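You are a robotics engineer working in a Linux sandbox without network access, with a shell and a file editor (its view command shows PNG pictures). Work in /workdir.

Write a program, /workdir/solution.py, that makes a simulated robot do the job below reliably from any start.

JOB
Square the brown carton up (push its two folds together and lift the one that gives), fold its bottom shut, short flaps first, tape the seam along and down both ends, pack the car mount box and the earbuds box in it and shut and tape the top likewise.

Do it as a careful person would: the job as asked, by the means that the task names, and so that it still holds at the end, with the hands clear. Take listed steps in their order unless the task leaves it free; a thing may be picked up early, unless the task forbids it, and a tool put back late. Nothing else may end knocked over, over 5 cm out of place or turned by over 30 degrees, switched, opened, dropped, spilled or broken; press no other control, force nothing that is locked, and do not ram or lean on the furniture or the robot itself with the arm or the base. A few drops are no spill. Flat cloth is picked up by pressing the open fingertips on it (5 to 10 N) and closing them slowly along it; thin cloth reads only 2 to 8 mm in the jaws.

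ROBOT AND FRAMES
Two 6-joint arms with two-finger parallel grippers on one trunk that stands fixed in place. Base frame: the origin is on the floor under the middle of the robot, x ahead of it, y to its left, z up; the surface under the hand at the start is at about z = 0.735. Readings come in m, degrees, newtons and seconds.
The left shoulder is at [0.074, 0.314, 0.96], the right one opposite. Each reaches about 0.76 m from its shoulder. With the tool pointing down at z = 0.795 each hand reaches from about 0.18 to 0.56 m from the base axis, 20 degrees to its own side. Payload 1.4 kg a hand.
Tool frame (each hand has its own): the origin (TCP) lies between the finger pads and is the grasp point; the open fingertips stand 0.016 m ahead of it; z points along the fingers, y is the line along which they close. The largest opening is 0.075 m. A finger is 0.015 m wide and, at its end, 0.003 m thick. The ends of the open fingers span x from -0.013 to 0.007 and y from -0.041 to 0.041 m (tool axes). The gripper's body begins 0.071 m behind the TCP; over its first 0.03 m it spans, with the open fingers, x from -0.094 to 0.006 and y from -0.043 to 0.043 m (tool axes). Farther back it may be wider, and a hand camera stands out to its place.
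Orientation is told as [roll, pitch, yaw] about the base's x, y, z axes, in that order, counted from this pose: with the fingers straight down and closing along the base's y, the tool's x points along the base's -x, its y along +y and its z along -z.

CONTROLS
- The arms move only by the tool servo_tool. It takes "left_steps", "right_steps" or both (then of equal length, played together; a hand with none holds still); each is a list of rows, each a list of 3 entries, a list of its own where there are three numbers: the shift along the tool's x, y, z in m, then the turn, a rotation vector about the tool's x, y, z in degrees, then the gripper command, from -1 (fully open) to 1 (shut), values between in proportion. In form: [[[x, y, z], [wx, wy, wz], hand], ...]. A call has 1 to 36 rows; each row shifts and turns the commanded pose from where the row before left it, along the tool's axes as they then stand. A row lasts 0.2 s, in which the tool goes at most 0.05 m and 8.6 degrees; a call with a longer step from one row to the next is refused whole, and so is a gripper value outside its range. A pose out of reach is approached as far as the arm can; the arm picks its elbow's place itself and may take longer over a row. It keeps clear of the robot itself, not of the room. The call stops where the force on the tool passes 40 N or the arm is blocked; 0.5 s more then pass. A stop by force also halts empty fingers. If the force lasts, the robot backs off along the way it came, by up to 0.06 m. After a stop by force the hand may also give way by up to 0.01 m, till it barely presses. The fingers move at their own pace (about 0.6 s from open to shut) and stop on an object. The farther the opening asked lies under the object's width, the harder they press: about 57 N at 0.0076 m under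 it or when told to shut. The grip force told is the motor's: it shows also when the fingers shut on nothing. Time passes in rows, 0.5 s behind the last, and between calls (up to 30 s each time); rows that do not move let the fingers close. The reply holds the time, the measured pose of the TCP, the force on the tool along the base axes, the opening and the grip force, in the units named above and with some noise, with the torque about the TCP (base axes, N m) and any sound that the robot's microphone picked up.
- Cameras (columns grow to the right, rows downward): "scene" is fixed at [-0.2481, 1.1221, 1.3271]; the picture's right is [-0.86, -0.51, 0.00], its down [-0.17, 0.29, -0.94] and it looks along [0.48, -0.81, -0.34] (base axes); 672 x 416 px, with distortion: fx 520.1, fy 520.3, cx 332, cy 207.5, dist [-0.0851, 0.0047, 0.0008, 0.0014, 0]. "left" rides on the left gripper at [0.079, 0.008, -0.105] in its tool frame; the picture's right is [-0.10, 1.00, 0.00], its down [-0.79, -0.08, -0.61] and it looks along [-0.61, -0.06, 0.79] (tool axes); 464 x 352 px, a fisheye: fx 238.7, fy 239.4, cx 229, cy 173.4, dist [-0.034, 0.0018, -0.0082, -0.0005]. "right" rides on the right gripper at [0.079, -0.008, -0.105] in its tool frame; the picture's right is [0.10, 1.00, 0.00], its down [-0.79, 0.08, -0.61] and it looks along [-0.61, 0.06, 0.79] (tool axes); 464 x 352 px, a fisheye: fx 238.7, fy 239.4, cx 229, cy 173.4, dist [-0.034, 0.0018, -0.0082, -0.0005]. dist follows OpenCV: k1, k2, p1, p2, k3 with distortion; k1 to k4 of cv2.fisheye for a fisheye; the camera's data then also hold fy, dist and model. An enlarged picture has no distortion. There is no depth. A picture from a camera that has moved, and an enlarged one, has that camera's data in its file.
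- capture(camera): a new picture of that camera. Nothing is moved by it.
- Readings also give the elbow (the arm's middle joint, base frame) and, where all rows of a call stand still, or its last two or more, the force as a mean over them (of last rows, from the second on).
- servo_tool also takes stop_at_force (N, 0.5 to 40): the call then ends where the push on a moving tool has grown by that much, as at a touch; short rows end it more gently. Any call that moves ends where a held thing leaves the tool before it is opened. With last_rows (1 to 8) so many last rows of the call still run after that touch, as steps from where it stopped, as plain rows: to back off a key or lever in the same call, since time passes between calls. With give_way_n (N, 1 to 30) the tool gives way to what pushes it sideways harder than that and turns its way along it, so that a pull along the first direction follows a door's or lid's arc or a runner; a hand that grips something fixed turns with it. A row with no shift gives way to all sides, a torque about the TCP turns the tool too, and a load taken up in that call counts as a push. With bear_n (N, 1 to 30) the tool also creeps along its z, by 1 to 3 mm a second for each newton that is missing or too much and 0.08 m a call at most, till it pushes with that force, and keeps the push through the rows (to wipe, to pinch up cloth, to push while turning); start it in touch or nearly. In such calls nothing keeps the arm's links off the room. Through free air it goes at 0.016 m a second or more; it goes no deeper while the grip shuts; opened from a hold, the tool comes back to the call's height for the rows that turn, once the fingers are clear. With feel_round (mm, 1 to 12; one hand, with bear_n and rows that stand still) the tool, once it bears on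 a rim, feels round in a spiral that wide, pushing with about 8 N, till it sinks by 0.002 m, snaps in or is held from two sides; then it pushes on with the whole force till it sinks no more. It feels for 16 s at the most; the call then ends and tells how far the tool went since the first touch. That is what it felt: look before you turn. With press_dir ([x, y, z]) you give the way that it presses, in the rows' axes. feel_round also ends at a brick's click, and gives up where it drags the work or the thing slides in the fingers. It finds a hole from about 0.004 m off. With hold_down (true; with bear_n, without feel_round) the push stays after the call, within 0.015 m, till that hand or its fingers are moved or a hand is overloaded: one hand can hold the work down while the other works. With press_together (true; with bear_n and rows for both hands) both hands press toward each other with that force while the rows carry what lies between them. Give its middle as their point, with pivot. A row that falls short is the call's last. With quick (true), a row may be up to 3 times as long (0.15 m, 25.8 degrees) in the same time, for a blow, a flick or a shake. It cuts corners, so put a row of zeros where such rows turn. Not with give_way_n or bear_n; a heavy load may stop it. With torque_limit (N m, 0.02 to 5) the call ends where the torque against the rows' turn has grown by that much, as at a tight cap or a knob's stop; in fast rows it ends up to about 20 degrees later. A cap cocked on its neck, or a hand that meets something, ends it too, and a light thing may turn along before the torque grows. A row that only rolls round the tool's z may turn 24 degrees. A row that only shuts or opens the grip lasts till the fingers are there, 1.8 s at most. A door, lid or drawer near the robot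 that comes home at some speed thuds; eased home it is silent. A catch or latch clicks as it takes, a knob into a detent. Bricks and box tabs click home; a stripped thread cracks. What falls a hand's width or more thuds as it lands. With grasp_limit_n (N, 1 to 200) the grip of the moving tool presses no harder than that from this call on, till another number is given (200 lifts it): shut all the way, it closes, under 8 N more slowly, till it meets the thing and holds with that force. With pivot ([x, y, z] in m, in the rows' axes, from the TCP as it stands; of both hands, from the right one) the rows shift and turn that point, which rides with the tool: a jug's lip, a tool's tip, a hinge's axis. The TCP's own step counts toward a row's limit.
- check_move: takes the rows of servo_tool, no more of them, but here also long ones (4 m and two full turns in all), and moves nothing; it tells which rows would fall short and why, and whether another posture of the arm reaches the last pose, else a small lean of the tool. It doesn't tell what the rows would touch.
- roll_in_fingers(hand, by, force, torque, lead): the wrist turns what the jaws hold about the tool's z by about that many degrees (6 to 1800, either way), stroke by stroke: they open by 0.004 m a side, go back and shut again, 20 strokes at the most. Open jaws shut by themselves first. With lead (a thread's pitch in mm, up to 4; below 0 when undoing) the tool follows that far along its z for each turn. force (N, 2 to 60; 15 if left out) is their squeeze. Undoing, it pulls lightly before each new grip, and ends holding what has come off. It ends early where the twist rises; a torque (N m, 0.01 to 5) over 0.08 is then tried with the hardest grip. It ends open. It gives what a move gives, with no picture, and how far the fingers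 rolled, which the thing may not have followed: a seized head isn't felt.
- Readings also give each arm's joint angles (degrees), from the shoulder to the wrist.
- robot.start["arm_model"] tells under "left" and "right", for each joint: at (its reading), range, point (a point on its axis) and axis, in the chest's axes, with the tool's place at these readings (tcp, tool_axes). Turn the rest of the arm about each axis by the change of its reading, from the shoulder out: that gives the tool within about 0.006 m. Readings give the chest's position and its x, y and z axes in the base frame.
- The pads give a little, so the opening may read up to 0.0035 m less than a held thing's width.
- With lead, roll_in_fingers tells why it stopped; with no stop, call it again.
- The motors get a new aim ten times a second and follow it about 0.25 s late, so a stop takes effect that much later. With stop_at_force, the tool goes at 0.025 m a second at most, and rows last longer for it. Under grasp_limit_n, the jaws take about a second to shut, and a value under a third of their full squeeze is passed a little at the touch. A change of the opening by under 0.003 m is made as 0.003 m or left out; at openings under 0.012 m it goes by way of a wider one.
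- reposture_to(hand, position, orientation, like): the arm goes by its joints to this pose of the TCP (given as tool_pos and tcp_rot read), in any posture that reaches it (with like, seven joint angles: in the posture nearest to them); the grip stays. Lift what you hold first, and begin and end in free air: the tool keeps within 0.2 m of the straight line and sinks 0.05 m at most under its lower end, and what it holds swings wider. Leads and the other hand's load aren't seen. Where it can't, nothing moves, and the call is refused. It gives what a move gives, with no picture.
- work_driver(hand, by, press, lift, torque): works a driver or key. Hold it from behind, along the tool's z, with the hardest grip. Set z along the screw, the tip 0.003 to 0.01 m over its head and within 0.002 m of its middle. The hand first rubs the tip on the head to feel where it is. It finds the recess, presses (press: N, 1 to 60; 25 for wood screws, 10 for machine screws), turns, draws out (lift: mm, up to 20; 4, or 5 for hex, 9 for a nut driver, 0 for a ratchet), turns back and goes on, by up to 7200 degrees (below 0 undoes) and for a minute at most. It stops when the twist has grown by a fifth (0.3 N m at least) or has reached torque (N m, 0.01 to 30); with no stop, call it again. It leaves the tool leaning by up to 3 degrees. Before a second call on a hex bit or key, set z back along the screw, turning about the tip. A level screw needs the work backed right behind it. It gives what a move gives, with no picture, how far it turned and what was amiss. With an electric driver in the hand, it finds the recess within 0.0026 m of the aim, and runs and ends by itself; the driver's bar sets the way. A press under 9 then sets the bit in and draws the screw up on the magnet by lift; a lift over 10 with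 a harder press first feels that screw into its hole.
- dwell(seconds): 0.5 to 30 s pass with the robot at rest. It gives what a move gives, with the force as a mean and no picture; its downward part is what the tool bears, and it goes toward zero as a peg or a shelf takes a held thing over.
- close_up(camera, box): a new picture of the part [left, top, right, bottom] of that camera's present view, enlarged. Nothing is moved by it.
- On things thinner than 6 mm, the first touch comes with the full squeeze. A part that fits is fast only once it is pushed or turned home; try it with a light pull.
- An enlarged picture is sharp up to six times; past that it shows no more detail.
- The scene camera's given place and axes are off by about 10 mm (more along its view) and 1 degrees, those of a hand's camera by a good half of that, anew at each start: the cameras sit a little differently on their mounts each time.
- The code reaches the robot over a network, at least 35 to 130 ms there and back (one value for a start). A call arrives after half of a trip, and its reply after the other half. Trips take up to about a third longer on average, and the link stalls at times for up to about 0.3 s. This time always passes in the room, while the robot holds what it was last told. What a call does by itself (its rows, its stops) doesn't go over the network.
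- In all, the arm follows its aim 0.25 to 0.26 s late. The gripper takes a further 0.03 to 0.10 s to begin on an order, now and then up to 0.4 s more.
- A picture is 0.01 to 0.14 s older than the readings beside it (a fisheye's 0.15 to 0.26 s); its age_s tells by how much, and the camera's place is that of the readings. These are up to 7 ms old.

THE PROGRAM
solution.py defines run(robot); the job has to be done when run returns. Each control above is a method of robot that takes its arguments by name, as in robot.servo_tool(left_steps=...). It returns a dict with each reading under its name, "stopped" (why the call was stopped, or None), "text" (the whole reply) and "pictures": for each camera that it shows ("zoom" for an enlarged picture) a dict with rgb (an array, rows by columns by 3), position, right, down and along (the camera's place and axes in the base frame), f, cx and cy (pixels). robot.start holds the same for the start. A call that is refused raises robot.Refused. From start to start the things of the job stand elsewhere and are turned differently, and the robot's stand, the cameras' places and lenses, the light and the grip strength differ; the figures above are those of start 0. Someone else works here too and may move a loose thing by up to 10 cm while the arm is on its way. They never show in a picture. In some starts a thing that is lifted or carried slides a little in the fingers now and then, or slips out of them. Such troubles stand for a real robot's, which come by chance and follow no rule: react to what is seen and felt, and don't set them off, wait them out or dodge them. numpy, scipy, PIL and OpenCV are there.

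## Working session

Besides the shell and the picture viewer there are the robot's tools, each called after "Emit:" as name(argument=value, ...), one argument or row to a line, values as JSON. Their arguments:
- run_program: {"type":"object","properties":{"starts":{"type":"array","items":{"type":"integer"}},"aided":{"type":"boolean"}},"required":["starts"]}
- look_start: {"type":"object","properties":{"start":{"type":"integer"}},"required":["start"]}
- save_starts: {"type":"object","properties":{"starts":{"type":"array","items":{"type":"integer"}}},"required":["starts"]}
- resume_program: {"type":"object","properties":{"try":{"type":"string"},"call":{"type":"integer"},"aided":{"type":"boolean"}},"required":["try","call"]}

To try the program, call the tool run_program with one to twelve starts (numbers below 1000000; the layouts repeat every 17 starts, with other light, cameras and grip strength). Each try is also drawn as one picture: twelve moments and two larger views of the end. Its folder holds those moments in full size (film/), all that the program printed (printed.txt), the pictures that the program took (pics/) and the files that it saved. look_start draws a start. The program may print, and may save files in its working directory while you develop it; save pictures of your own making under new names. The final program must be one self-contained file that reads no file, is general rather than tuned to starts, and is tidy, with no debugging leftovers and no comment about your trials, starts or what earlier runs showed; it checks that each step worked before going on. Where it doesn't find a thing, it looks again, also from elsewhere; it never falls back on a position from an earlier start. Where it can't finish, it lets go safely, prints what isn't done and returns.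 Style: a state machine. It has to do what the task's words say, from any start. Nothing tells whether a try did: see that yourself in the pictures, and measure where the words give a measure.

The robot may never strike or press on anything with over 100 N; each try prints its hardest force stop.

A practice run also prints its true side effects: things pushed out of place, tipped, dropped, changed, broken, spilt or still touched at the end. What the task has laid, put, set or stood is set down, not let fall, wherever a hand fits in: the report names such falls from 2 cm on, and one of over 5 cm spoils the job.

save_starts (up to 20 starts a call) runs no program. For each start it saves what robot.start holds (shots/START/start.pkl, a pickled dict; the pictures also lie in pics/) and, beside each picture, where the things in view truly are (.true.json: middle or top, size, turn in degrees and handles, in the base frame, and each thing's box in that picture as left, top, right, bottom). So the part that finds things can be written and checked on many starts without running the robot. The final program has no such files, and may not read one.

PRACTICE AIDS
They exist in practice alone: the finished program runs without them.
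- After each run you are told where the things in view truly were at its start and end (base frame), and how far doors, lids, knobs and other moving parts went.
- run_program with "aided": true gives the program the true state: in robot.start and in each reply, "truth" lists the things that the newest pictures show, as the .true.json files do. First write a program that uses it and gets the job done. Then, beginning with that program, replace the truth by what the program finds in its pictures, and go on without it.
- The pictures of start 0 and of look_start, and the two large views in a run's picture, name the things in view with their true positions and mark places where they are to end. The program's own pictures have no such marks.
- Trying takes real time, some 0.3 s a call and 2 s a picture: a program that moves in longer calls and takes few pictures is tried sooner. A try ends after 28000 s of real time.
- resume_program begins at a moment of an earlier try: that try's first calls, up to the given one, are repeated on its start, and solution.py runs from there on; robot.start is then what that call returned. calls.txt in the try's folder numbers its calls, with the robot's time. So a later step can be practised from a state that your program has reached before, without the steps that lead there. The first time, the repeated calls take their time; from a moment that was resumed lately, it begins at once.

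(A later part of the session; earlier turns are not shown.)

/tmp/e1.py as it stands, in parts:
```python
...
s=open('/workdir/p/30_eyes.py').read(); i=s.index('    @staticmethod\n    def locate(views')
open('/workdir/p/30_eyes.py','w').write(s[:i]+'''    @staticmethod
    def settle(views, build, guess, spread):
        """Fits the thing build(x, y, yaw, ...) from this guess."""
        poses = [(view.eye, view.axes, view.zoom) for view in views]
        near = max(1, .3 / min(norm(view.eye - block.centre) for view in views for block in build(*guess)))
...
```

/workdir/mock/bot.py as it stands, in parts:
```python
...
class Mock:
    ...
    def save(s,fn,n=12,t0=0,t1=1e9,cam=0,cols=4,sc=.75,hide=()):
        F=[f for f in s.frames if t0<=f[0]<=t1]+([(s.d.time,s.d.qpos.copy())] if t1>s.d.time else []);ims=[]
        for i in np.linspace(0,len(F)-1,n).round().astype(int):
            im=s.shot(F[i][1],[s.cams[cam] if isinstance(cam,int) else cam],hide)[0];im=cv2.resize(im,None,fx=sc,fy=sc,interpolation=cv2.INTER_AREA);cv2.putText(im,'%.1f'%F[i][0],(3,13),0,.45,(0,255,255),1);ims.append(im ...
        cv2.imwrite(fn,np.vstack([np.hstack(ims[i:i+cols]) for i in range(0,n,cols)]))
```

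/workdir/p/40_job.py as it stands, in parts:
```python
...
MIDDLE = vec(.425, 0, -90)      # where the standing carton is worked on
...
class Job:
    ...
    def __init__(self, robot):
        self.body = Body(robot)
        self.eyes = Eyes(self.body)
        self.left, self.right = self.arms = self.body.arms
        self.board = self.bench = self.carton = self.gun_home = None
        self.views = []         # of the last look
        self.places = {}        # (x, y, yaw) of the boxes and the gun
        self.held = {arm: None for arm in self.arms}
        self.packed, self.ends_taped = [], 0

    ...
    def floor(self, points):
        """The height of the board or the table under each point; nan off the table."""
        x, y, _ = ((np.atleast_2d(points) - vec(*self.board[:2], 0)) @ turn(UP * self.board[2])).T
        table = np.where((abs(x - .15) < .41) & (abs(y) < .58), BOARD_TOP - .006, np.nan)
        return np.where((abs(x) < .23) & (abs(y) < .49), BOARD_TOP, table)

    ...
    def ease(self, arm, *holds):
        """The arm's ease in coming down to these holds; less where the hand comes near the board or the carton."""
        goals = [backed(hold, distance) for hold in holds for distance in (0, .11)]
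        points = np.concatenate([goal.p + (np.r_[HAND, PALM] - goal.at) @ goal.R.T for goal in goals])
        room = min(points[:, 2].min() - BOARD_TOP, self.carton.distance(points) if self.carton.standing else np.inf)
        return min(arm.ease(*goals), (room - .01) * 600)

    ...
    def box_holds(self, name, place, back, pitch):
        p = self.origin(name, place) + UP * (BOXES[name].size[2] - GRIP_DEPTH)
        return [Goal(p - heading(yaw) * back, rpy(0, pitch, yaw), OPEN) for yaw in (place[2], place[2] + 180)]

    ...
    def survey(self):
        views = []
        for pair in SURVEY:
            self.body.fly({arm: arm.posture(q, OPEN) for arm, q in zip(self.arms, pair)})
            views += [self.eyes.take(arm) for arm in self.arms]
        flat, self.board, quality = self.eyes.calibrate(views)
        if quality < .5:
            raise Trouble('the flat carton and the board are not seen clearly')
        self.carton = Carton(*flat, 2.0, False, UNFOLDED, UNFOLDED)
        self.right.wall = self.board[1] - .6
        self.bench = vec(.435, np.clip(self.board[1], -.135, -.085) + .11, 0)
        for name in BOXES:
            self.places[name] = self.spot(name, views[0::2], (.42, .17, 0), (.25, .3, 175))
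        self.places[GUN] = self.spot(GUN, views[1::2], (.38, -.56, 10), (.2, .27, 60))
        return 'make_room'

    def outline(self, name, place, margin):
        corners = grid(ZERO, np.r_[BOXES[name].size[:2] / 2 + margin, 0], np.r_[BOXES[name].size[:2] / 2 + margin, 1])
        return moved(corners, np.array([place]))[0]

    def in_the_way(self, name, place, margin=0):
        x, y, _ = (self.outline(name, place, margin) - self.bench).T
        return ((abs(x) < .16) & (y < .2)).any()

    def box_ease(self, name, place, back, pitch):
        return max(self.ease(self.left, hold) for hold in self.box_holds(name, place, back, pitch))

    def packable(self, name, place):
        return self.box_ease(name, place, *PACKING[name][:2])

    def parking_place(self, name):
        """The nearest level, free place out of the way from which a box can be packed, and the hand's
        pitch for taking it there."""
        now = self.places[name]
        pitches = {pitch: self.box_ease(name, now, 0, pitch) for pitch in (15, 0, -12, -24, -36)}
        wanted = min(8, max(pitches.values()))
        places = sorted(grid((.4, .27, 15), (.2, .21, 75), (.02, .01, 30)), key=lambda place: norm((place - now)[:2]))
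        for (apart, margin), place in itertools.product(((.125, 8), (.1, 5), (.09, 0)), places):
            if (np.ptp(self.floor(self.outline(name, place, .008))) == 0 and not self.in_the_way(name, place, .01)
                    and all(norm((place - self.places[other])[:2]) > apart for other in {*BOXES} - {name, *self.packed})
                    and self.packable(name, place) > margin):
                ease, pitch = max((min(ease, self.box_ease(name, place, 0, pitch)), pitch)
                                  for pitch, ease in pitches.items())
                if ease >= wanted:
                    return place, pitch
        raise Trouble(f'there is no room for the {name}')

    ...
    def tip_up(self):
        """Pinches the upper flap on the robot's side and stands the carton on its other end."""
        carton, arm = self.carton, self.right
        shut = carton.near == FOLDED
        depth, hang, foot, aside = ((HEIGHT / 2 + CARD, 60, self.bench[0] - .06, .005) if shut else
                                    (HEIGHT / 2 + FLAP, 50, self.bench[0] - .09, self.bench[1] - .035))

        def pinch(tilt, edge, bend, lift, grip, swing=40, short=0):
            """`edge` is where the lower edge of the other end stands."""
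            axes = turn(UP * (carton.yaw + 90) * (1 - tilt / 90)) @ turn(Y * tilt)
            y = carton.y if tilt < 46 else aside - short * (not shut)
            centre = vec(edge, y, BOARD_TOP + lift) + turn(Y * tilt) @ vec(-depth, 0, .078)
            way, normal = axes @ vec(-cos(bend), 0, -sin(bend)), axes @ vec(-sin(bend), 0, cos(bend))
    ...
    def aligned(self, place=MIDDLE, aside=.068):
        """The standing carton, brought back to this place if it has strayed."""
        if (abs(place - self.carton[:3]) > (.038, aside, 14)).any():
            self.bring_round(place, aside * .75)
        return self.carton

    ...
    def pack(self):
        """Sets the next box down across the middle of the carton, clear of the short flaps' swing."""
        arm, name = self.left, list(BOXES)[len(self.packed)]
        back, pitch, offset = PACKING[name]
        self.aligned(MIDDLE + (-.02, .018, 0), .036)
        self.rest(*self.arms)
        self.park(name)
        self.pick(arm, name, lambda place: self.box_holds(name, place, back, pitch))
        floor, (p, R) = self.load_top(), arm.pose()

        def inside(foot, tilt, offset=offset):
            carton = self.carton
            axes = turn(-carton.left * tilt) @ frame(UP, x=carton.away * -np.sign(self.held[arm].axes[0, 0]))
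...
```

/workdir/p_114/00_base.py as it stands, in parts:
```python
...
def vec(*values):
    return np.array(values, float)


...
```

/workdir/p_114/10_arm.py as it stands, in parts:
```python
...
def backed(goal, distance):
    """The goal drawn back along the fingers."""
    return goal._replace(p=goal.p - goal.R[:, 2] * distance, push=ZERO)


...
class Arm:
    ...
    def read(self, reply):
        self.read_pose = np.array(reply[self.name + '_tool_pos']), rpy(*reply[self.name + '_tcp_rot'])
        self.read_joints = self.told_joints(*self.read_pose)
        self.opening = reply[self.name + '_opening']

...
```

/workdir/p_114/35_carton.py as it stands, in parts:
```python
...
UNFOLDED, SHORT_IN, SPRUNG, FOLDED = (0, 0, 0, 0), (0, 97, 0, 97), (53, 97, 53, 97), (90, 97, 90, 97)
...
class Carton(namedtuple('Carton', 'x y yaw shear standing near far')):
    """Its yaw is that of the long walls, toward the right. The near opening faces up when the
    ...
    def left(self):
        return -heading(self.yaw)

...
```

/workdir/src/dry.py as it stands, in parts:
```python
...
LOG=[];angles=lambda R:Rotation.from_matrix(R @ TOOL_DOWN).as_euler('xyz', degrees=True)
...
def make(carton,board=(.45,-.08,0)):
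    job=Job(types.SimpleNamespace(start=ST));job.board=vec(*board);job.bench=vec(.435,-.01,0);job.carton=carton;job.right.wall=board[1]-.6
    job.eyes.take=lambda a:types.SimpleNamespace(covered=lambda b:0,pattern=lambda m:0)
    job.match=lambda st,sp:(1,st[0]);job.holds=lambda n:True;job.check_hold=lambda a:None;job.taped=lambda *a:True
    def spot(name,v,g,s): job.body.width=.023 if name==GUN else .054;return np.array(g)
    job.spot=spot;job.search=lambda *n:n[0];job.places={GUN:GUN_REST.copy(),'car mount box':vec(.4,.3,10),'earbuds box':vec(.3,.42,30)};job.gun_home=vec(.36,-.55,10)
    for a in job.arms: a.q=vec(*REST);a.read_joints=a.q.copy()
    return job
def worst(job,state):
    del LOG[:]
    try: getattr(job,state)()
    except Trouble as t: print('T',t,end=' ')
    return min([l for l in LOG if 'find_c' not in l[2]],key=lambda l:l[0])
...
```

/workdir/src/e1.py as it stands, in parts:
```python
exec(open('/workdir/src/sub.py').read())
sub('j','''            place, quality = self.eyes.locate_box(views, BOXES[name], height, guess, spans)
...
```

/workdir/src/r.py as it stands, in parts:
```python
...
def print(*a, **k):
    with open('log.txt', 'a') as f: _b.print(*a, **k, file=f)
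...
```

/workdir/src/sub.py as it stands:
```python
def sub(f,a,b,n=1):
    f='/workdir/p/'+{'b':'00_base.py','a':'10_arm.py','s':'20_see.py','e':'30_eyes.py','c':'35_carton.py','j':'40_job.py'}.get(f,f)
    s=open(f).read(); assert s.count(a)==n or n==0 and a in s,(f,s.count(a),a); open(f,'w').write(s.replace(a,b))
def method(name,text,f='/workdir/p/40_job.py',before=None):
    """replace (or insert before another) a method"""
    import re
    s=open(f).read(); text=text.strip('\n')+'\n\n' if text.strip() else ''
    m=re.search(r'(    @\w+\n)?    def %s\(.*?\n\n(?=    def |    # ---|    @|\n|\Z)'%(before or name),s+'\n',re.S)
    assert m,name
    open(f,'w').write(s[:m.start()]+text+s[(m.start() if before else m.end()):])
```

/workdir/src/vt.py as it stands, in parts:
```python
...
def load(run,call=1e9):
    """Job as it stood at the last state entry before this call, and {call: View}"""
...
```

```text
truly, at the end (base frame, m): brown carton middle [0.501, -0.003, 0.793], turned -89.0 degrees; packing board middle [0.394, -0.18, 0.738], turned -89.0 degrees; brown carton right wall middle [0.426, -0.118, 0.793], turned to 89.2 degrees (shut 90.0, open 0.0); brown carton right top flap middle [0.425, -0.08, 0.835], turned to 98.0 degrees (shut 90.0, open 0.0); brown carton left wall middle [0.422, 0.106, 0.793], turned to 89.2 degrees (shut 90.0, open 0.0); brown carton left top flap middle [0.423, 0.069, 0.833], turned to 100.4 degrees (shut 90.0, open 0.0); red tape gun middle [0.39, -0.53, 0.77], turned 12.0 degrees; brown carton back top flap middle [0.386, -0.007, 0.844], turned to 90.7 degrees (shut 90.0, open 0.0); brown carton back wall middle [0.347, -0.008, 0.793], turned to 90.8 degrees (shut 90.0, open 0.0); brown carton front top flap middle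 [0.463, -0.004, 0.843], turned to 90.8 degrees (shut 90.0, open 0.0); short pink lead middle [0.419, 0.638, 0.737]; narrow pink plug middle [0.502, 0.619, 0.739], turned -90.0 degrees
truly, parts that move: brown carton back top flap turns from 90 (shut) to 0 (open) degrees: 0 at the start, -11.1 to 90.8 on the way, 90.7 at the end; brown carton back wall turns from 90 (shut) to 0 (open) degrees: 178 at the start, 45 to 178 on the way, 90.8 at the end; brown carton front top flap turns from 90 (shut) to 0 (open) degrees: 0 at the start, -2.6 to 90.9 on the way, 90.8 at the end; brown carton left top flap turns from 90 (shut) to 0 (open) degrees: 0 at the start, 0 to 164.4 on the way, 100.4 at the end; brown carton left wall turns from 90 (shut) to 0 (open) degrees: 2 at the start, 2 to 135 on the way, 89.2 at the end; brown carton left bottom flap turns from 90 (shut) to 0 (open) degrees: 0 at the start, 0 to 161.9 on the way, 94.6 at the end; brown carton back bottom flap turns from 90 (shut) to 0 (open) degrees: 0 at the start, -13.9 to 90.8 on the way, 90 at the end; brown carton front bottom flap turns from 90 (shut) to 0 (open) degrees: 0 at the start, -2.1 to 90.8 on the way, 90 at the end

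start 73: the program ran to its end; ended at 987 s after 631 calls; force stops 0; side effects: none; picture: runs/116_start73/film.png
truly, at the start (base frame, m): brown carton middle [0.491, -0.187, 0.743], turned -61.0 degrees; car mount box middle [0.366, 0.139, 0.765], turned -159.0 degrees; brown carton inside top [0.453, -0.209, 0.819], turned -61.0 degrees; earbuds box middle [0.404, 0.02, 0.757], turned 107.0 degrees; brown carton left bottom flap middle [0.4, -0.198, 0.749], turned to 0.0 degrees (shut 90.0, open 0.0); brown carton front bottom flap middle [0.414, -0.231, 0.743], turned to 0.0 degrees (shut 90.0, open 0.0); brown carton left wall middle [0.474, -0.156, 0.749], turned to 2.0 degrees (shut 90.0, open 0.0); brown carton back bottom flap middle [0.488, -0.361, 0.752], turned to 0.0 degrees (shut 90.0, open 0.0); packing board middle [0.536, -0.216, 0.738], turned -91.0 degrees; brown carton back wall middle [0.565, -0.317, 0.752], turned to 178.0 degrees (shut 90.0, open 0.0); brown carton left top flap middle [0.548, -0.115, 0.749], turned to 0.0 degrees (shut 90.0, open 0.0); brown carton front top flap middle [0.569, -0.143, 0.743], turned to 0.0 degrees (shut 90.0, open 0.0); brown carton back top flap middle [0.642, -0.274, 0.752], turned to 0.0 degrees (shut 90.0, open 0.0); short pink lead middle [0.569, 0.588, 0.737]; short blue lead middle [0.569, 0.673, 0.737]; red tape gun middle [0.525, -0.566, 0.77], turned 9.0 degrees
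truly, at the end (base frame, m): brown carton middle [0.514, 0.007, 0.793], turned -85.0 degrees; brown carton right wall middle [0.448, -0.113, 0.793], turned to 88.7 degrees (shut 90.0, open 0.0); brown carton right top flap middle [0.444, -0.076, 0.834], turned to 99.1 degrees (shut 90.0, open 0.0); brown carton left wall middle [0.427, 0.109, 0.793], turned to 88.7 degrees (shut 90.0, open 0.0); brown carton left top flap middle [0.431, 0.072, 0.833], turned to 100.3 degrees (shut 90.0, open 0.0); packing board middle [0.537, -0.215, 0.738], turned -91.0 degrees; brown carton back top flap middle [0.399, -0.007, 0.844], turned to 90.7 degrees (shut 90.0, open 0.0); brown carton back wall middle [0.361, -0.011, 0.793], turned to 91.3 degrees (shut 90.0, open 0.0); brown carton front top flap middle [0.476, 0.003, 0.844], turned to 90.8 degrees (shut 90.0, open 0.0); red tape gun middle [0.525, -0.565, 0.77], turned 9.0 degrees; short pink lead middle [0.569, 0.588, 0.737]
truly, parts that move: brown carton left bottom flap turns from 90 (shut) to 0 (open) degrees: 0 at the start, 0 to 163.8 on the way, 95.8 at the end; brown carton front bottom flap turns from 90 (shut) to 0 (open) degrees: 0 at the start, -0.4 to 90.8 on the way, 90 at the end; brown carton left wall turns from 90 (shut) to 0 (open) degrees: 2 at the start, 2 to 135 on the way, 88.7 at the end; brown carton back bottom flap turns from 90 (shut) to 0 (open) degrees: 0 at the start, -14.5 to 90.8 on the way, 90 at the end; brown carton back wall turns from 90 (shut) to 0 (open) degrees: 178 at the start, 45 to 178 on the way, 91.3 at the end; brown carton left top flap turns from 90 (shut) to 0 (open) degrees: 0 at the start, 0 to 165.1 on the way, 100.3 at the end; brown carton front top flap turns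 from 90 (shut) to 0 (open) degrees: 0 at the start, -2.8 to 90.8 on the way, 90.8 at the end; brown carton back top flap turns from 90 (shut) to 0 (open) degrees: 0 at the start, -14.2 to 90.8 on the way, 90.7 at the end
pack: stopped in row 4 (left hand): the held thing left the tool; the commanded pose is now the measured one

start 74: the program ran to its end; ended at 948 s after 559 calls; force stops 0; side effects: none; picture: runs/116_start74/film.png
truly, at the start (base frame, m): car mount box middle [0.302, 0.129, 0.765], turned 174.0 degrees; brown carton inside top [0.45, -0.051, 0.819], turned -91.0 degrees; earbuds box middle [0.431, 0.184, 0.757], turned 5.0 degrees; brown carton back bottom flap middle [0.402, -0.2, 0.752], turned to 0.0 degrees (shut 90.0, open 0.0); brown carton front bottom flap middle [0.405, -0.05, 0.743], turned to 0.0 degrees (shut 90.0, open 0.0); brown carton left bottom flap middle [0.41, -0.015, 0.749], turned to 0.0 degrees (shut 90.0, open 0.0); packing board middle [0.485, -0.131, 0.738], turned -90.0 degrees; brown carton back wall middle [0.491, -0.201, 0.752], turned to 178.0 degrees (shut 90.0, open 0.0); brown carton left wall middle [0.495, -0.016, 0.749], turned to 2.0 degrees (shut 90.0, open 0.0); brown carton left top flap middle [0.58, -0.018, 0.749], turned to 0.0 degrees (shut 90.0, open 0.0); brown carton back top flap middle [0.58, -0.203, 0.752], turned to 0.0 degrees (shut 90.0, open 0.0); brown carton front top flap middle [0.583, -0.053, 0.743], turned to 0.0 degrees (shut 90.0, open 0.0)
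truly, at the end (base frame, m): brown carton middle [0.498, 0.003, 0.793], turned -87.0 degrees; brown carton left wall middle [0.416, 0.112, 0.793], turned to 90.1 degrees (shut 90.0, open 0.0); brown carton left top flap middle [0.418, 0.074, 0.834], turned to 99.0 degrees (shut 90.0, open 0.0); brown carton right wall middle [0.426, -0.112, 0.793], turned to 90.1 degrees (shut 90.0, open 0.0); brown carton right top flap middle [0.425, -0.074, 0.834], turned to 99.5 degrees (shut 90.0, open 0.0); red tape gun middle [0.48, -0.48, 0.77], turned 10.0 degrees; brown carton back top flap middle [0.383, -0.001, 0.844], turned to 90.8 degrees (shut 90.0, open 0.0); packing board middle [0.485, -0.131, 0.738], turned -90.0 degrees; brown carton back wall middle [0.345, -0.003, 0.793], turned to 89.9 degrees (shut 90.0, open 0.0); brown carton front top flap middle [0.46, 0.002, 0.843], turned to 90.9 degrees (shut 90.0, open 0.0)
truly, parts that move: brown carton back bottom flap turns from 90 (shut) to 0 (open) degrees: 0 at the start, -14.8 to 90.9 on the way, 90 at the end; brown carton front bottom flap turns from 90 (shut) to 0 (open) degrees: 0 at the start, -0.5 to 90.9 on the way, 90.1 at the end; brown carton left bottom flap turns from 90 (shut) to 0 (open) degrees: 0 at the start, 0 to 162.9 on the way, 95.6 at the end; brown carton back wall turns from 90 (shut) to 0 (open) degrees: 178 at the start, 45 to 178 on the way, 89.9 at the end; brown carton left wall turns from 90 (shut) to 0 (open) degrees: 2 at the start, 2 to 135 on the way, 90.1 at the end; brown carton left top flap turns from 90 (shut) to 0 (open) degrees: 0 at the start, 0 to 163.1 on the way, 99 at the end; brown carton back top flap turns from 90 (shut) to 0 (open) degrees: 0 at the start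, -11.1 to 91 on the way, 90.8 at the end; brown carton front top flap turns from 90 (shut) to 0 (open) degrees: 0 at the start, -2.2 to 90.9 on the way, 90.9 at the end
make_room: the car mount box was missed
```

```bash
cd /workdir && ls runs/116_start63 runs/116_start63/pics | tail -30 && cat runs/116_start63/calls.txt | tail -70 | cut -c1-200
```

```text
414_left.json
414_left.png
415_right.json
415_right.png
419_left.json
419_left.png
421_left.json
421_left.png
423_left.json
423_left.png
426_left.json
426_left.png
435_left.json
435_left.png
437_left.json
437_left.png
446_left.json
446_left.png
447_right.json
447_right.png
515_right.json
515_right.png
517_right.json
517_right.png
519_right.json
519_right.png
522_right.json
522_right.png
530_right.json
530_right.png
415 724.6 s reposture_to
416 725.4 s reposture_to
417 727.5 s servo_tool
418 728.8 s servo_tool
419 729.6 s servo_tool
420 730.9 s servo_tool
421 732.0 s servo_tool
422 732.8 s reposture_to
423 733.5 s reposture_to
424 735.7 s servo_tool
425 737.0 s servo_tool
426 737.8 s servo_tool
427 739.3 s servo_tool
428 740.4 s servo_tool
429 741.2 s reposture_to
430 741.9 s reposture_to
431 744.2 s servo_tool
432 745.7 s servo_tool
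433 746.5 s servo_tool
434 748.0 s servo_tool
435 749.0 s servo_tool
436 749.7 s reposture_to
437 750.5 s reposture_to
438 752.7 s servo_tool
439 754.2 s servo_tool
440 755.0 s servo_tool
441 756.6 s servo_tool
442 757.5 s servo_tool
443 758.3 s reposture_to
444 759.0 s reposture_to
445 761.1 s servo_tool
446 762.5 s servo_tool
447 763.3 s servo_tool
448 764.8 s servo_tool
449 765.8 s servo_tool
450 766.5 s reposture_to
451 767.3 s reposture_to
452 769.4 s servo_tool
453 771.0 s servo_tool
454 771.7 s servo_tool
455 773.3 s servo_tool
456 774.2 s servo_tool
457 775.0 s reposture_to
458 775.7 s reposture_to
459 778.0 s servo_tool
460 779.5 s servo_tool
461 780.2 s servo_tool
462 781.6 s servo_tool
463 782.7 s servo_tool
464 783.4 s reposture_to
465 784.2 s reposture_to
466 784.9 s servo_tool
467 787.1 s servo_tool
468 787.2 s capture
469 788.8 s servo_tool
470 788.8 s capture
471 790.2 s servo_tool
472 790.2 s capture
473 792.2 s servo_tool
474 794.6 s servo_tool
475 794.6 s capture
476 795.8 s servo_tool
477 798.4 s servo_tool
478 799.5 s servo_tool
479 800.7 s servo_tool
480 801.5 s servo_tool
481 804.0 s servo_tool
482 805.4 s servo_tool
483 805.4 s capture
484 808.9 s servo_tool
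```

View /workdir/runs/116_start63/film.png

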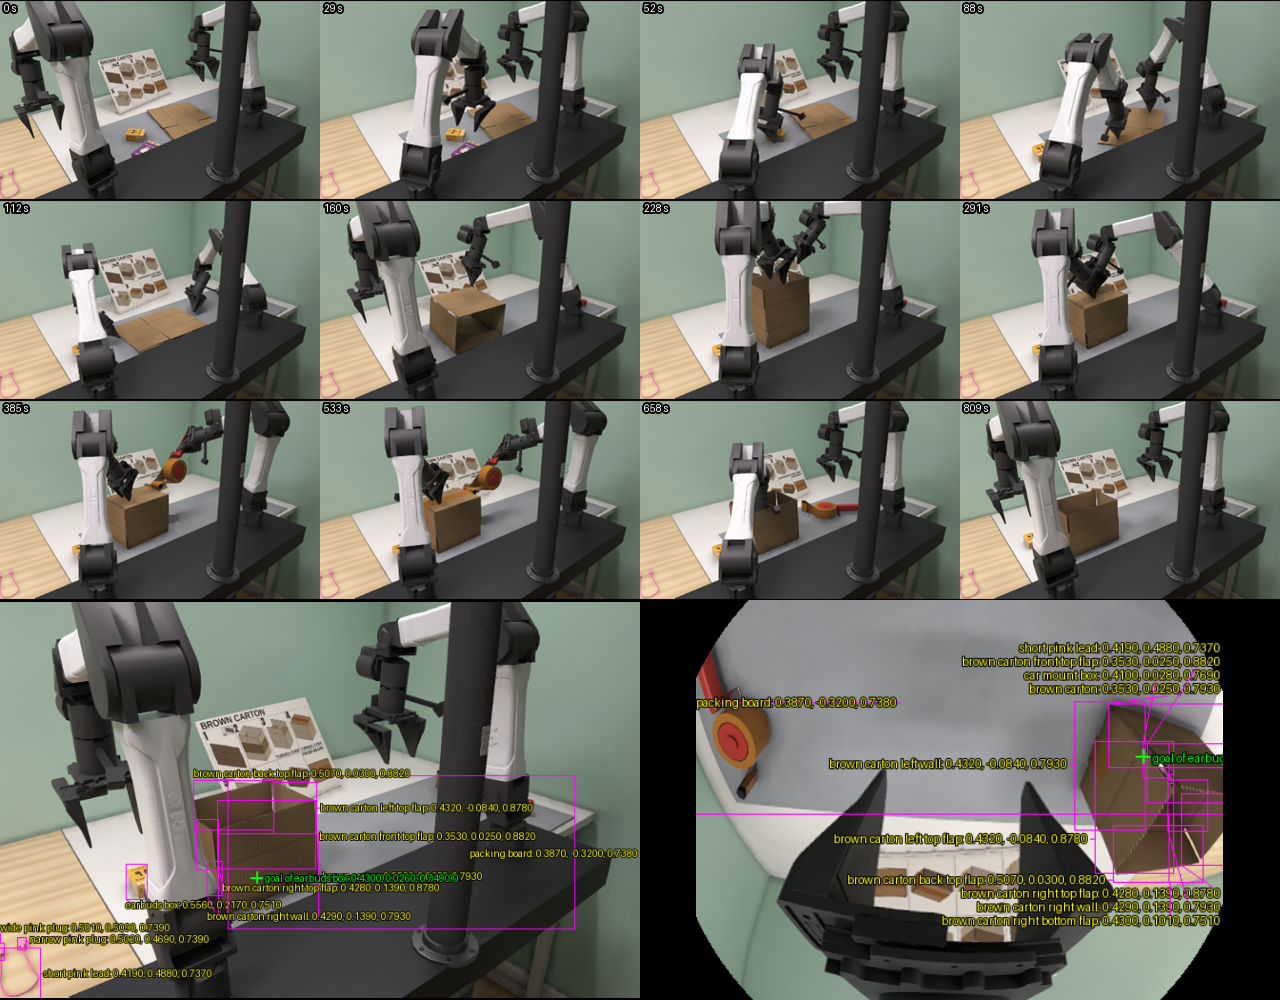

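```bash
cd /workdir && ls runs/116_start63; ls runs/116_start63/pics/*left.png | xargs -n1 basename | tr '\n' ' '; python3 - <<'E'
from PIL import Image, ImageDraw
import glob,os
fs=sorted(glob.glob('runs/116_start63/pics/*_left.png'))
sel=fs[8:20]+fs[-12:]
W=Image.new('RGB',(6*310,4*236))
for i,f in enumerate(sel):
    im=Image.open(f).resize((310,236)); ImageDraw.Draw(im).text((4,4),os.path.basename(f),fill='yellow'); W.paste(im,(i%6*310,i//6*236))
W.save('/tmp/s63.png')
E
sed -n 1,200p p/35_carton.py | head -120; grep -n "def ease" -A22 p/10_arm.py
```

```text
calls.txt
film
film.png
pics
printed.txt
solution.py
000_left.png 002_left.png 006_left.png 009_left.png 013_left.png 016_left.png 020_left.png 024_left.png 026_left.png 028_left.png 032_left.png 042_left.png 044_left.png 046_left.png 048_left.png 052_left.png 062_left.png 064_left.png 075_left.png 085_left.png 095_left.png 117_left.png 127_left.png 141_left.png 151_left.png 162_left.png 184_left.png 258_left.png 268_left.png 275_left.png 283_left.png 290_left.png 298_left.png 305_left.png 358_left.png 369_left.png 372_left.png 385_left.png 389_left.png 391_left.png 393_left.png 396_left.png 399_left.png 401_left.png 412_left.png 414_left.png 419_left.png 421_left.png 423_left.png 426_left.png 435_left.png 437_left.png 446_left.png 

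# ---------------------------------------------------------------- what is known of the carton

UNFOLDED, SHORT_IN, SPRUNG, FOLDED = (0, 0, 0, 0), (0, 97, 0, 97), (53, 97, 53, 97), (90, 97, 90, 97)
HALF_LENGTH, HALF_WIDTH = LENGTH / 2 + CARD, WIDTH / 2 + CARD


class Carton(namedtuple('Carton', 'x y yaw shear standing near far')):
    """Its yaw is that of the long walls, toward the right. The near opening faces up when the
    carton stands, and away from the robot when it lies; near and far hold their flaps' folds."""

    @property
    def centre(self):
        if self.standing:
            return vec(self.x, self.y, BOARD_TOP + HEIGHT / 2 + (FLAP if self.far == UNFOLDED else CARD))
        return vec(self.x, self.y, BOARD_TOP + CARD + WIDTH / 2 * sin(self.shear))

    @property
    def top(self):
        """The middle of the standing carton's upper opening."""
        return self.centre + UP * HEIGHT / 2

    @property
    def left(self):
        return -heading(self.yaw)

    @property
    def away(self):
        return cross(self.left, UP)

    @property
    def ways(self):
        """Toward the left, away and up, as rows."""
        return vec(self.left, self.away, UP)

    def blocks(self):
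        axes = turn(UP * self.yaw) @ turn(X * 90 * self.standing)
        return carton_blocks(self.centre, axes, self.shear, self.near, self.far)

    def distance(self, points):
        """How near the points come to the standing carton and its flaps."""
        along, across, up = ((points - self.top) @ self.ways.T).T
        beyond = np.c_[abs(along) - HALF_LENGTH, abs(across) - HALF_WIDTH, up - FLAP * cos(self.near[0])]
        return np.linalg.norm(np.maximum(beyond, 0), axis=1).min()

    def leaning(self, arm, inward, forward=0):
        """Axes for a hand that leans in over its end of the carton, its camera outside."""
        out = self.left * arm.side
        return turn(-self.left * forward) @ frame(-out * sin(inward) - UP * cos(inward), x=out)

    def on_flap(self, hinge, out, fold, radius, off):
        """A point `off` outside a flap at the upper opening, and the flap's outward normal."""
        normal = out * cos(fold) + UP * sin(fold)
        return self.top + hinge + radius * (UP * cos(fold) - out * sin(fold)) + off * normal, normal

    def fold_at(self, hinge, out, point):
        """The fold of a flap that passes through this point."""
        way = point - self.top - hinge
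        return wrap(atan2(-way @ out, way[2]) - 60) + 60
104:    def ease(self, *goals):
105-        """Degrees left to the joints' limits at the worst of the goals; less near the robot's stand
106-        and near the wall on its right."""
107-        margins = []
108-        for goal in goals:
109-            p = goal.p - goal.R @ goal.at
110-            x, _, z = np.maximum(p + HAND @ goal.R.T - (.15, 0, .87), 0).T
111-            to_wall = (p + goal.R @ WRIST)[1] - .09 - self.wall
112-            margins += [self.ik(p, goal.R)[1], np.hypot(x, z).min() * 600 - 10, to_wall * 600]
113-        return min(margins)
114-
115-    def posture(self, q, grip=None):
116-        return Goal(*self.fk(np.array(q, float)), grip, at=ZERO)
117-
118-    def pointing(self, p, push=ZERO):
119-        """A goal for a fingertip, with the hand leaning as it comes naturally so far from the shoulder."""
120-        x, y, _ = p - self.shoulder
121-        lean = np.clip((np.hypot(x, y) - .26) * 135, 10, 43 + 100 * np.clip(p[2] - .75, 0, .07))
122-        return Goal(p, rpy(0, -lean, atan2(y, x)), SHUT, push)
123-
124-    def above(self, goal, height):
125-        """The goal raised as nearly so high as the arm can, with the hand tilted if need be."""
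126-        return max((raised(goal, height * share)._replace(R=turn(-Y * tilt) @ goal.R)
```

View /tmp/s63.png

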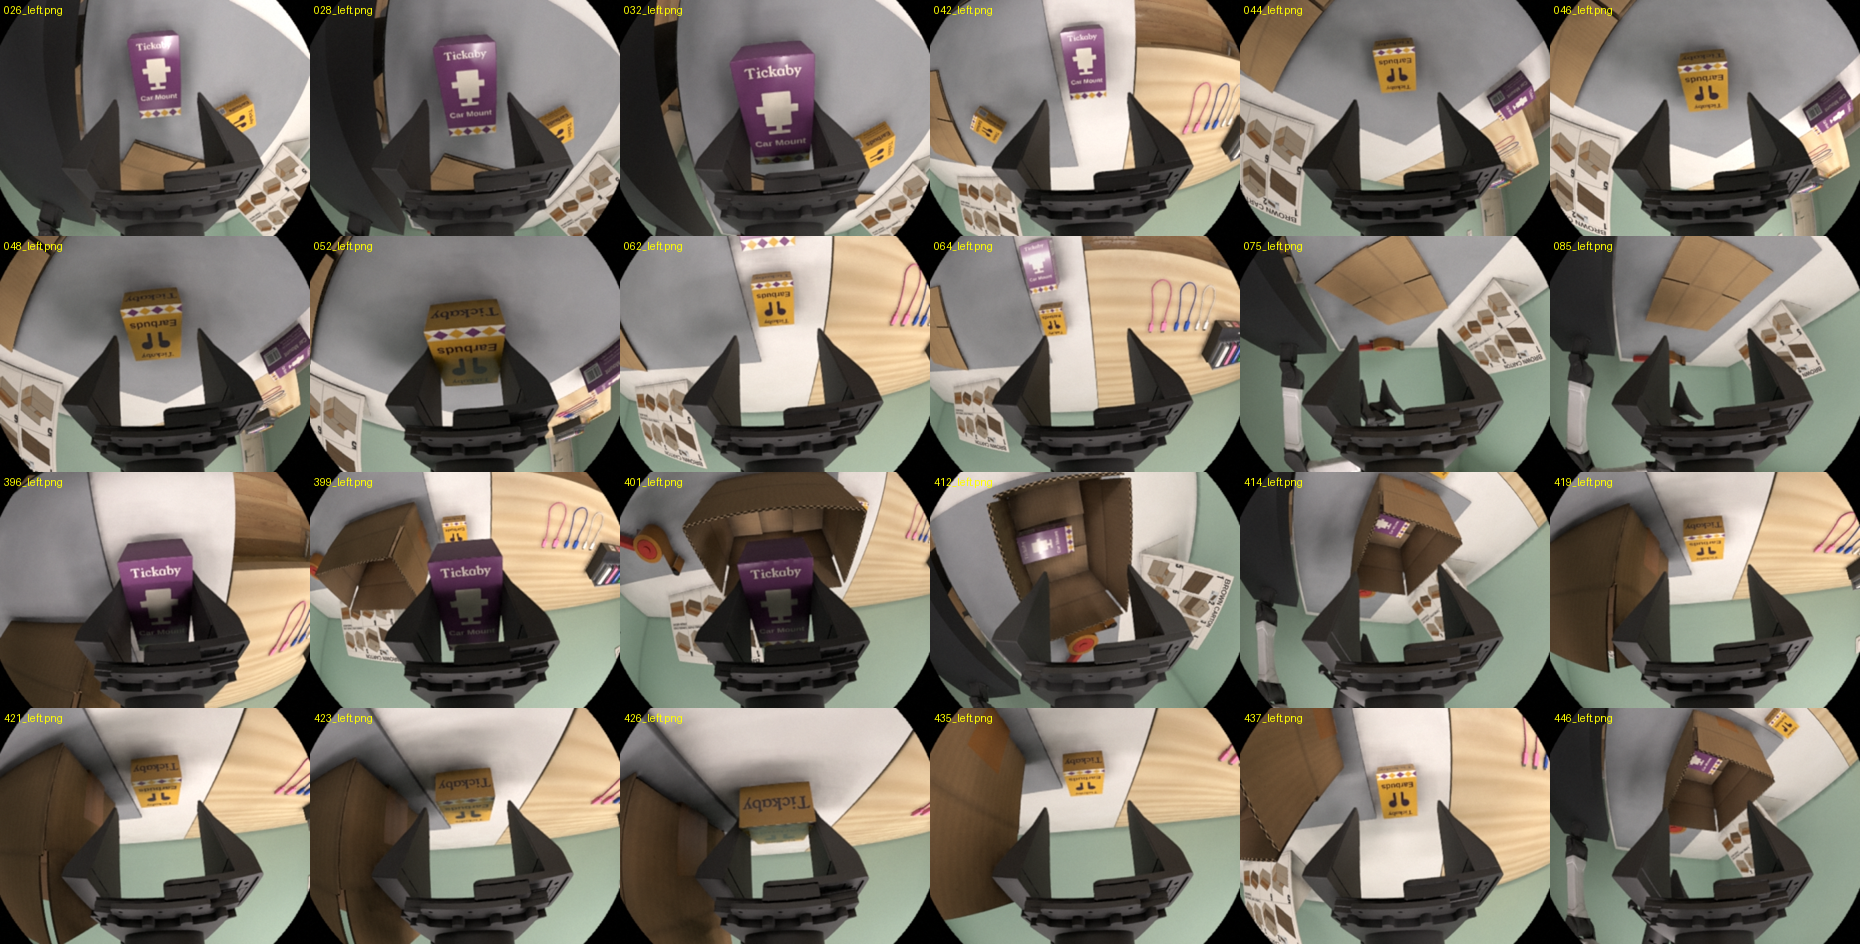

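```bash
cd /workdir && ls shots | head -40 | tr '\n' ' '; sed -n 1,60p /tmp/cmp.py; grep -n "^HAND\|^PALM\|^WRIST" -A3 p/*.py | head -30; grep -n "BOXES = " -A4 p/*.py
```

```text
0 1 10 11 12 13 14 15 16 2 3 4 5 6 7 8 9 import sys,pickle
exec(open('/workdir/src/dry.py').read().replace('/workdir/p/', '/workdir/%s/' % sys.argv[1]))
PL=[]
_play=Body.play
def play2(s,plans,**o):
    PL.append(np.concatenate([np.r_[q,l,g] for a,pl in plans.items() for q,l,g in pl])); _play(s,plans,**o)
Body.play=play2
out={}
for state,c in [('place_flat',Carton(.47,-.2,-60,2,False,UNFOLDED,UNFOLDED)),('square',Carton(.435,-.12,-90,2,False,UNFOLDED,UNFOLDED)),
  ('ease_creases',Carton(.435,-.02,-90,80,False,UNFOLDED,UNFOLDED)),('tip_up',Carton(.435,-.02,-90,90,False,UNFOLDED,UNFOLDED)),
  ('tip_up',Carton(.46,.02,-90,90,False,FOLDED,UNFOLDED)),('true_up',Carton(.43,0,-90,94,True,UNFOLDED,UNFOLDED)),
  ('fold_short_flaps',Carton(.43,0,-90,90,True,UNFOLDED,UNFOLDED)),('fold_long_flaps',Carton(.43,0,-90,90,True,SHORT_IN,UNFOLDED)),
  ('tape',Carton(.43,0,-90,90,True,SPRUNG,UNFOLDED)),('spin',Carton(.43,0,-90,90,True,FOLDED,UNFOLDED)),('turn_over',Carton(.43,0,-90,90,True,FOLDED,UNFOLDED)),
  ('pack',Carton(.41,0.02,-90,90,True,UNFOLDED,FOLDED)),('pack',Carton(.41,0.09,-70,90,True,UNFOLDED,FOLDED)),('return_gun',Carton(.43,0,-90,90,True,FOLDED,FOLDED)),
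  ('make_room',Carton(.435,-.12,-90,2,False,UNFOLDED,UNFOLDED))]:
    job=make(c); del PL[:]
    job.spot=(lambda job:lambda name,v,g,s:(setattr(job.body,'width',.023 if name==GUN else .054),np.array(g))[1])(job)
    if state=='make_room': job.places['car mount box']=vec(.42,.1,40)
    try: r=getattr(job,state)()
    except Trouble as t: r=str(t)
    out[state,tuple(c[:3])]=(r,np.concatenate(PL))
pickle.dump(out,open('/tmp/cmp_%s.pkl'%sys.argv[1],'wb'))
p/10_arm.py:12:HAND = vec((-.094, -.068, -.06), (-.094, .068, -.06), (.006, -.043, -.07), (.006, .043, -.07),
p/10_arm.py-13-           (.103, -.022, -.1), (.103, .022, -.1), (.103, 0, -.132), (-.075, 0, -.2), (-.013, 0, -.2))
p/10_arm.py-14-
p/10_arm.py-15-# A place for the point `at` of the tool, which pushes on the world with `push` when it is there.
--
p/30_eyes.py:6:PALM = grid((-.044, 0, -.079), (.052, .07, .021), (.013, .014, .042))
p/30_eyes.py-7-BALL = vec(*(unit(v) for v in itertools.product((-1, 0, 1), repeat=3) if any(v)))
p/30_eyes.py-8-
p/30_eyes.py-9-Match = namedtuple('Match', 'weight share x')
p/20_see.py:8:BOXES = {'car mount box': Box(vec(.105, .055, .048), 1.5, (.394, .364),
p/20_see.py-9-                              ('1110000000000111242123979', '1221000000000000243123747', '1441000165000000153113758',
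p/20_see.py-10-                               '2431024587443010043113879', '1341048888886161032112646', '1441048888887671262112868')),
p/20_see.py-11-         'earbuds box': Box(vec(.075, .054, .032), .6, (.475, .16),
p/20_see.py-12-                            ('777777777777677999', '777777777777567888', '756763477777567888',
```

Emit:
save_starts(
  starts=[63],
)

```text
shots/63: start.pkl, pics/000_scene.true.json, pics/000_right.true.json, pics/000_left.true.json
```

```bash
cd /workdir && cat src/dry.py; cat > /tmp/t63.py <<'E'
exec(open('/workdir/src/dry.py').read())
import time
job=make(Carton(.43,.026,-89,90,True,UNFOLDED,FOLDED))
job.board=vec(.387,-.32,1); job.bench=vec(.435,-.025,0); job.ends_taped=2; job.packed=['car mount box']
n='earbuds box'
for pl in [(.556,.217,-1),(.5,.215,0),(.46,.215,0),(.42,.215,0),(.38,.215,0),(.34,.215,0),(.3,.215,0),(.26,.215,0)]:
    pl=vec(*pl)
    h=job.box_holds(n,pl,.02,0)[0]
    print(pl, 'floor',np.ptp(job.floor(job.outline(n,pl,.008))), 'way',job.in_the_way(n,pl,.01),'pack',round(job.packable(n,pl),1),'arm',round(job.left.ease(h,backed(h,.11)),1),{p:round(job.box_ease(n,pl,0,p)) for p in (15,0,-12,-24,-36)})
for now in [(.556,.217,-1),(.46,.215,0)]:
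    job.places[n]=vec(*now)
    t=time.time()
    try: print(job.parking_place(n))
    except Trouble as e: print(e)
    print(time.time()-t)
E
python3 /tmp/t63.py
```

```text
"""kinematic dry run: margins of every planned point"""
import glob,pickle,types,sys,os
for f in sorted(glob.glob('/workdir/p/[0-9]*.py')): exec(open(f).read())
np.set_printoptions(precision=3,suppress=True,linewidth=220)
ST=pickle.load(open('/workdir/shots/0/start.pkl','rb'))
LOG=[];angles=lambda R:Rotation.from_matrix(R @ TOOL_DOWN).as_euler('xyz', degrees=True)
_j=Arm.joints
def where():
    f=sys._getframe(2)
    while f and (f.f_code.co_name in('move','fly','leg','duration','<listcomp>','<genexpr>','<dictcomp>','joints','play','insist','reach','grip','max') ): f=f.f_back
    return '%s:%d'%(f.f_code.co_name,f.f_lineno)
def joints(s,g):
    LOG.append((s.ease(g),s.name[0],where(),g.p.round(3),angles(g.R).round(),_j(s,g).round()));return _j(s,g)
Arm.joints=joints
def play(s,plans,**o):
    for a,pl in plans.items():
        a.q,a.lead,a.grip=pl[-1];a.read_joints=a.q.copy();a.opening=(1-a.grip)/2*.075
        if o.get('grasp_limit_n') and a.grip==SHUT: a.opening=s.width
    s.time+=len(pl)*.2+.7;s.sounds+='rip'
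Body.play=play;Body.wait=lambda s,t:setattr(s,'time',s.time+t)
def make(carton,board=(.45,-.08,0)):
    job=Job(types.SimpleNamespace(start=ST));job.board=vec(*board);job.bench=vec(.435,-.01,0);job.carton=carton;job.right.wall=board[1]-.6
    job.eyes.take=lambda a:types.SimpleNamespace(covered=lambda b:0,pattern=lambda m:0)
    job.match=lambda st,sp:(1,st[0]);job.holds=lambda n:True;job.check_hold=lambda a:None;job.taped=lambda *a:True
    def spot(name,v,g,s): job.body.width=.023 if name==GUN else .054;return np.array(g)
    job.spot=spot;job.search=lambda *n:n[0];job.places={GUN:GUN_REST.copy(),'car mount box':vec(.4,.3,10),'earbuds box':vec(.3,.42,30)};job.gun_home=vec(.36,-.55,10)
    for a in job.arms: a.q=vec(*REST);a.read_joints=a.q.copy()
    return job
def worst(job,state):
    del LOG[:]
    try: getattr(job,state)()
    except Trouble as t: print('T',t,end=' ')
    return min([l for l in LOG if 'find_c' not in l[2]],key=lambda l:l[0])
def table(state,near,far=UNFOLDED,standing=True,xs=(.37,.40,.43,.46),ys=(-.08,-.04,0,.04,.08),yaw=-90):
    print(state,'ys',ys)
    for x in xs:
        W=[worst(make(Carton(x,y,yaw,90,standing,near,far)),state) for y in ys]
        print(' x %.3f'%x,' '.join('%4.0f %s %-22s'%w[:3] for w in W))
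[ 0.556  0.217 -1.   ] floor 0.0 way False pack -20.9 arm -20.9 {15: -52, 0: -36, -12: -2, -24: -2, -36: -2}
[0.5   0.215 0.   ] floor 0.0 way False pack -3.5 arm 17.3 {15: -49, 0: -4, -12: -4, -24: -4, -36: -4}
[0.46  0.215 0.   ] floor 0.0 way False pack -3.5 arm 24.9 {15: -30, 0: -4, -12: -4, -24: -4, -36: -3}
[0.42  0.215 0.   ] floor 0.0 way False pack -3.5 arm 30.3 {15: -4, 0: -4, -12: -3, -24: -3, -36: -3}
[0.38  0.215 0.   ] floor 0.0 way False pack -3.0 arm 34.3 {15: -4, 0: -3, -12: -3, -24: -3, -36: -3}
[0.34  0.215 0.   ] floor 0.0 way False pack -2.6 arm 30.2 {15: -3, 0: -3, -12: -3, -24: -2, -36: -10}
[0.3   0.215 0.   ] floor 0.0 way False pack -2.2 arm 6.2 {15: -3, 0: -2, -12: -2, -24: -10, -36: -10}
[0.26  0.215 0.   ] floor 0.0 way False pack -10.0 arm -10.0 {15: -2, 0: -6, -12: -10, -24: -10, -36: -10}
(array([0.54, 0.22, 0.  ]), -12)
0.9891083240509033
(array([0.54, 0.22, 0.  ]), -36)
1.0469582080841064
```

```bash
cd /workdir && python3 - <<'E'
exec(open('/workdir/src/sub.py').read())
sub('j', "        self.bench = vec(.435, np.clip(self.board[1], -.135, -.085) + .11, 0)\n",
 "        self.bench = vec(.435, np.clip(self.board[1], -.135, -.085) + .11, 0)\n"
 "        self.leeway = np.clip(-.285 - self.board[1], 0, .03)\n")
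sub('j', "        self.views = []         # of the last look\n",
 "        self.leeway = 0         # how far the open carton keeps to the right, where the boxes have little table\n"
 "        self.views = []         # of the last look\n")
sub('j', "self.bench[0] - .06, .005) if shut else", "self.bench[0] - .06, .005 - self.leeway) if shut else")
sub('j', "self.aligned(MIDDLE + (-.02, .018, 0), .036)", "self.aligned(MIDDLE + (-.02, .018 - self.leeway, 0), .036 - self.leeway / 3)")
sub('j', "                    and self.packable(name, place) > margin):", "                    and self.packable(name, place) > margin and self.packable(name, place + X * .018) > -2):")
E
cat > /tmp/t63.py <<'E'
exec(open('/workdir/src/dry.py').read())
_m=make
def make(c,lee=.03):
    job=_m(c,(.387,-.32,1)); job.bench=vec(.435,-.025,0); job.leeway=lee; job.ends_taped=2
    job.places['car mount box']=vec(.33,.215,0); job.places['earbuds box']=vec(.46,.215,0)
    return job
for packed in ([],['car mount box']):
  for x in (.37,.405,.44):
    row=[]
    for y in (-.037,-.02,0,.013):
        job=make(Carton(x,y,-90,90,True,UNFOLDED,FOLDED)); job.packed=list(packed)
        job.park=lambda n:None
        w=worst(job,'pack')
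        L=[l for l in LOG if l[2].startswith(('pack','let_go'))]
        w=min(L,key=lambda l:l[0])
        row.append('%4.0f %-10s pk %4.1f'%(w[0],w[2],job.packable('earbuds box',vec(.46,.215,0))))
    print(packed,x,row)
for lee in (0,.03):
    job=make(Carton(.46,.02,-90,90,False,FOLDED,UNFOLDED),lee); job.find_carton=lambda *s,**k:s[0]
    print(lee,worst(job,'tip_up'))
E
python3 /tmp/t63.py; grep -h -A1 "tip_up" runs/108_start4[0-9]/printed.txt | head -40 | cut -c1-160
```

```text
[] 0.37 ['   7 pack:923   pk 24.9', '  10 pack:923   pk 24.8', '  13 pack:923   pk 12.8', '  14 pack:923   pk  5.0']
[] 0.405 ['   2 pack:923   pk 24.9', '   6 pack:923   pk 24.8', '  10 pack:923   pk 12.8', '  12 pack:923   pk  5.0']
T the left hand does not reach [ 0.44 -0.04  0.97] [] 0.44 ['  13 pack:923   pk 24.9', '  -3 pack:929   pk 24.8', '   5 pack:929   pk 12.8', '   7 pack:923   pk  5.0']
['car mount box'] 0.37 ['   8 pack:923   pk 24.9', '  11 pack:923   pk 24.8', '  14 pack:923   pk 12.8', '  15 pack:923   pk  5.0']
['car mount box'] 0.405 ['   2 pack:923   pk 24.9', '   7 pack:923   pk 24.8', '  11 pack:923   pk 12.8', '  13 pack:923   pk  5.0']
T the left hand does not reach [ 0.44 -0.04  0.97] ['car mount box'] 0.44 ['  14 pack:923   pk 24.9', ' -13 pack:929   pk 24.8', '   4 pack:929   pk 12.8', '   7 pack:929   pk  5.0']
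0 (np.float64(18.0), 'l', 'tip_up:593', array([0.332, 0.3  , 0.974]), array([ 0., -5.,  0.]), array([ -0.,   5., 100.,  70.,  90.,   0.]))
0.03 (np.float64(18.0), 'l', 'tip_up:593', array([0.332, 0.3  , 0.974]), array([ 0., -5.,  0.]), array([ -0.,   5., 100.,  70.,  90.,   0.]))
```

```bash
cd /workdir && sed -n 1,400p runs/108_start46/printed.txt | grep -n -i "tip_up\|pack" | head -20 | cut -c1-220; python3 - <<'E'
import pickle,glob
import numpy as np
for f in sorted(glob.glob('/workdir/p/[0-9]*.py')): exec(open(f).read())
for d in sorted(glob.glob('/workdir/runs/10[0-8]_start*')):
    try: S=pickle.load(open(d+'/states.pkl','rb'))
    except Exception as e: continue
    if d.endswith('46'): print(type(S), list(S)[:3] if isinstance(S,dict) else type(S[0]))
E
sed -n 1,60p src/r.py
```

```text
<class 'list'> <class 'dict'>


# ---- dev runner
import builtins as _b
def print(*a, **k):
    with open('log.txt', 'a') as f: _b.print(*a, **k, file=f)
CALLS = [0]
_note2 = Body.note
def _count(self, reply):
    CALLS[0] += 1
    return _note2(self, reply)
Body.note = _count
AIDED = [False]
SHOTS = []
_take = Eyes.take
def _dev_take(self, arm):
    v = _take(self, arm)
    SHOTS.append(dict(call=CALLS[0], lens={k: x for k, x in v.lens.items() if k != 'rgb'}, png=cv2.imencode('.png', v.lens['rgb'])[1], arm=arm.name,
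                      joints={a.name: q for a, q in v.joints.items()}, openings={a.name: o for a, o in v.openings.items()}, truth=self.body.last.get('truth')))
    v.call = CALLS[0]
    return v
Eyes.take = _dev_take
def fmt(c): return '(%.3f %.3f yaw %.0f sh %.0f %s %s)' % (*c[:4], 'UP' if c.standing else 'ly', c.near)
def truth_line(b):
    if not AIDED[0]: return ''
    try: c, R, a, f = true_carton(b)
    except Exception: return 'no truth'
    return 'TRUE %s yaw %.0f top %s wall %.0f %s' % (c, atan2(R[1, 0], R[0, 0]), R[:, 1].round(2), a, f)
_match = Job.match
def _dev_match(self, stances, spans):
    t = _time.process_time(); q, c = _match(self, stances, spans)
    print('  see #%d q=%.2f' % (self.views[-1].call, q), fmt(c), '%.1fs' % (_time.process_time() - t), truth_line(self.body))
    return q, c
Job.match = _dev_match
_spot = Job.sight
def _dev_spot(self, name, views, guess, spans):
    p = _spot(self, name, views, guess, spans); T = TRUTH.get(name) or next((t for k, t in TRUTH.items() if 'gun' in k and name not in BOXES), None)
    print('  spot #%d' % views[-1].call, name, '%.2f' % p[0], p[1], T and (T.get('handles') and T['handles'][0] or T['centre'], T.get('yaw')))
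    return p
Job.sight = _dev_spot
_fp = find_print
def find_print(view, box, places, foot):
    r = _fp(view, box, places, foot)
    if foot > .7435: print('  print #%d' % view.call, 'in carton', r[0], '%.2f' % r[1])
    return r
_check_hold = Job.check_hold
def _dev_check_hold(self, arm):
    try: return _check_hold(self, arm)
    finally:
        s = SHOTS[-1]; v = View({**s['lens'], 'rgb': cv2.imdecode(s['png'], 1)}); v.balance(self.eyes.grey[arm]); h = self.held[arm]
        s['held'] = (h.name, h.at, h.axes, np.packbits(h.mask))
        print('  hold #%d' % s['call'], h.name, 'px', h.mask.sum(), 'same %.2f' % (v.pattern(h.mask) @ h.pattern))
Job.check_hold = _dev_check_hold
def run(robot):
    s0 = robot.start; AIDED[0] = 'truth' in s0
    found = [s for s in STATES if abs(s['time'] - s0['time_s']) < 1.5 and np.allclose(s['left'], s0['left_tool_pos'], atol=.004)] if s0['time_s'] > 0 else []
    if found:
        S = found[-1]; job = Job.__new__(Job); job.body = Body(robot); job.eyes = Eyes.__new__(Eyes); job.eyes.body = job.body
        job.left, job.right = job.arms = job.body.arms; load_job(job, S['job']); job.body.note(s0); state = S['state']; CALLS[0] = S['call']; TRUTH.update(S.get('truth', {}))
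        for k, v in globals().get('DEFAULTS', {}).items(): job.__dict__.setdefault(k, v)
```

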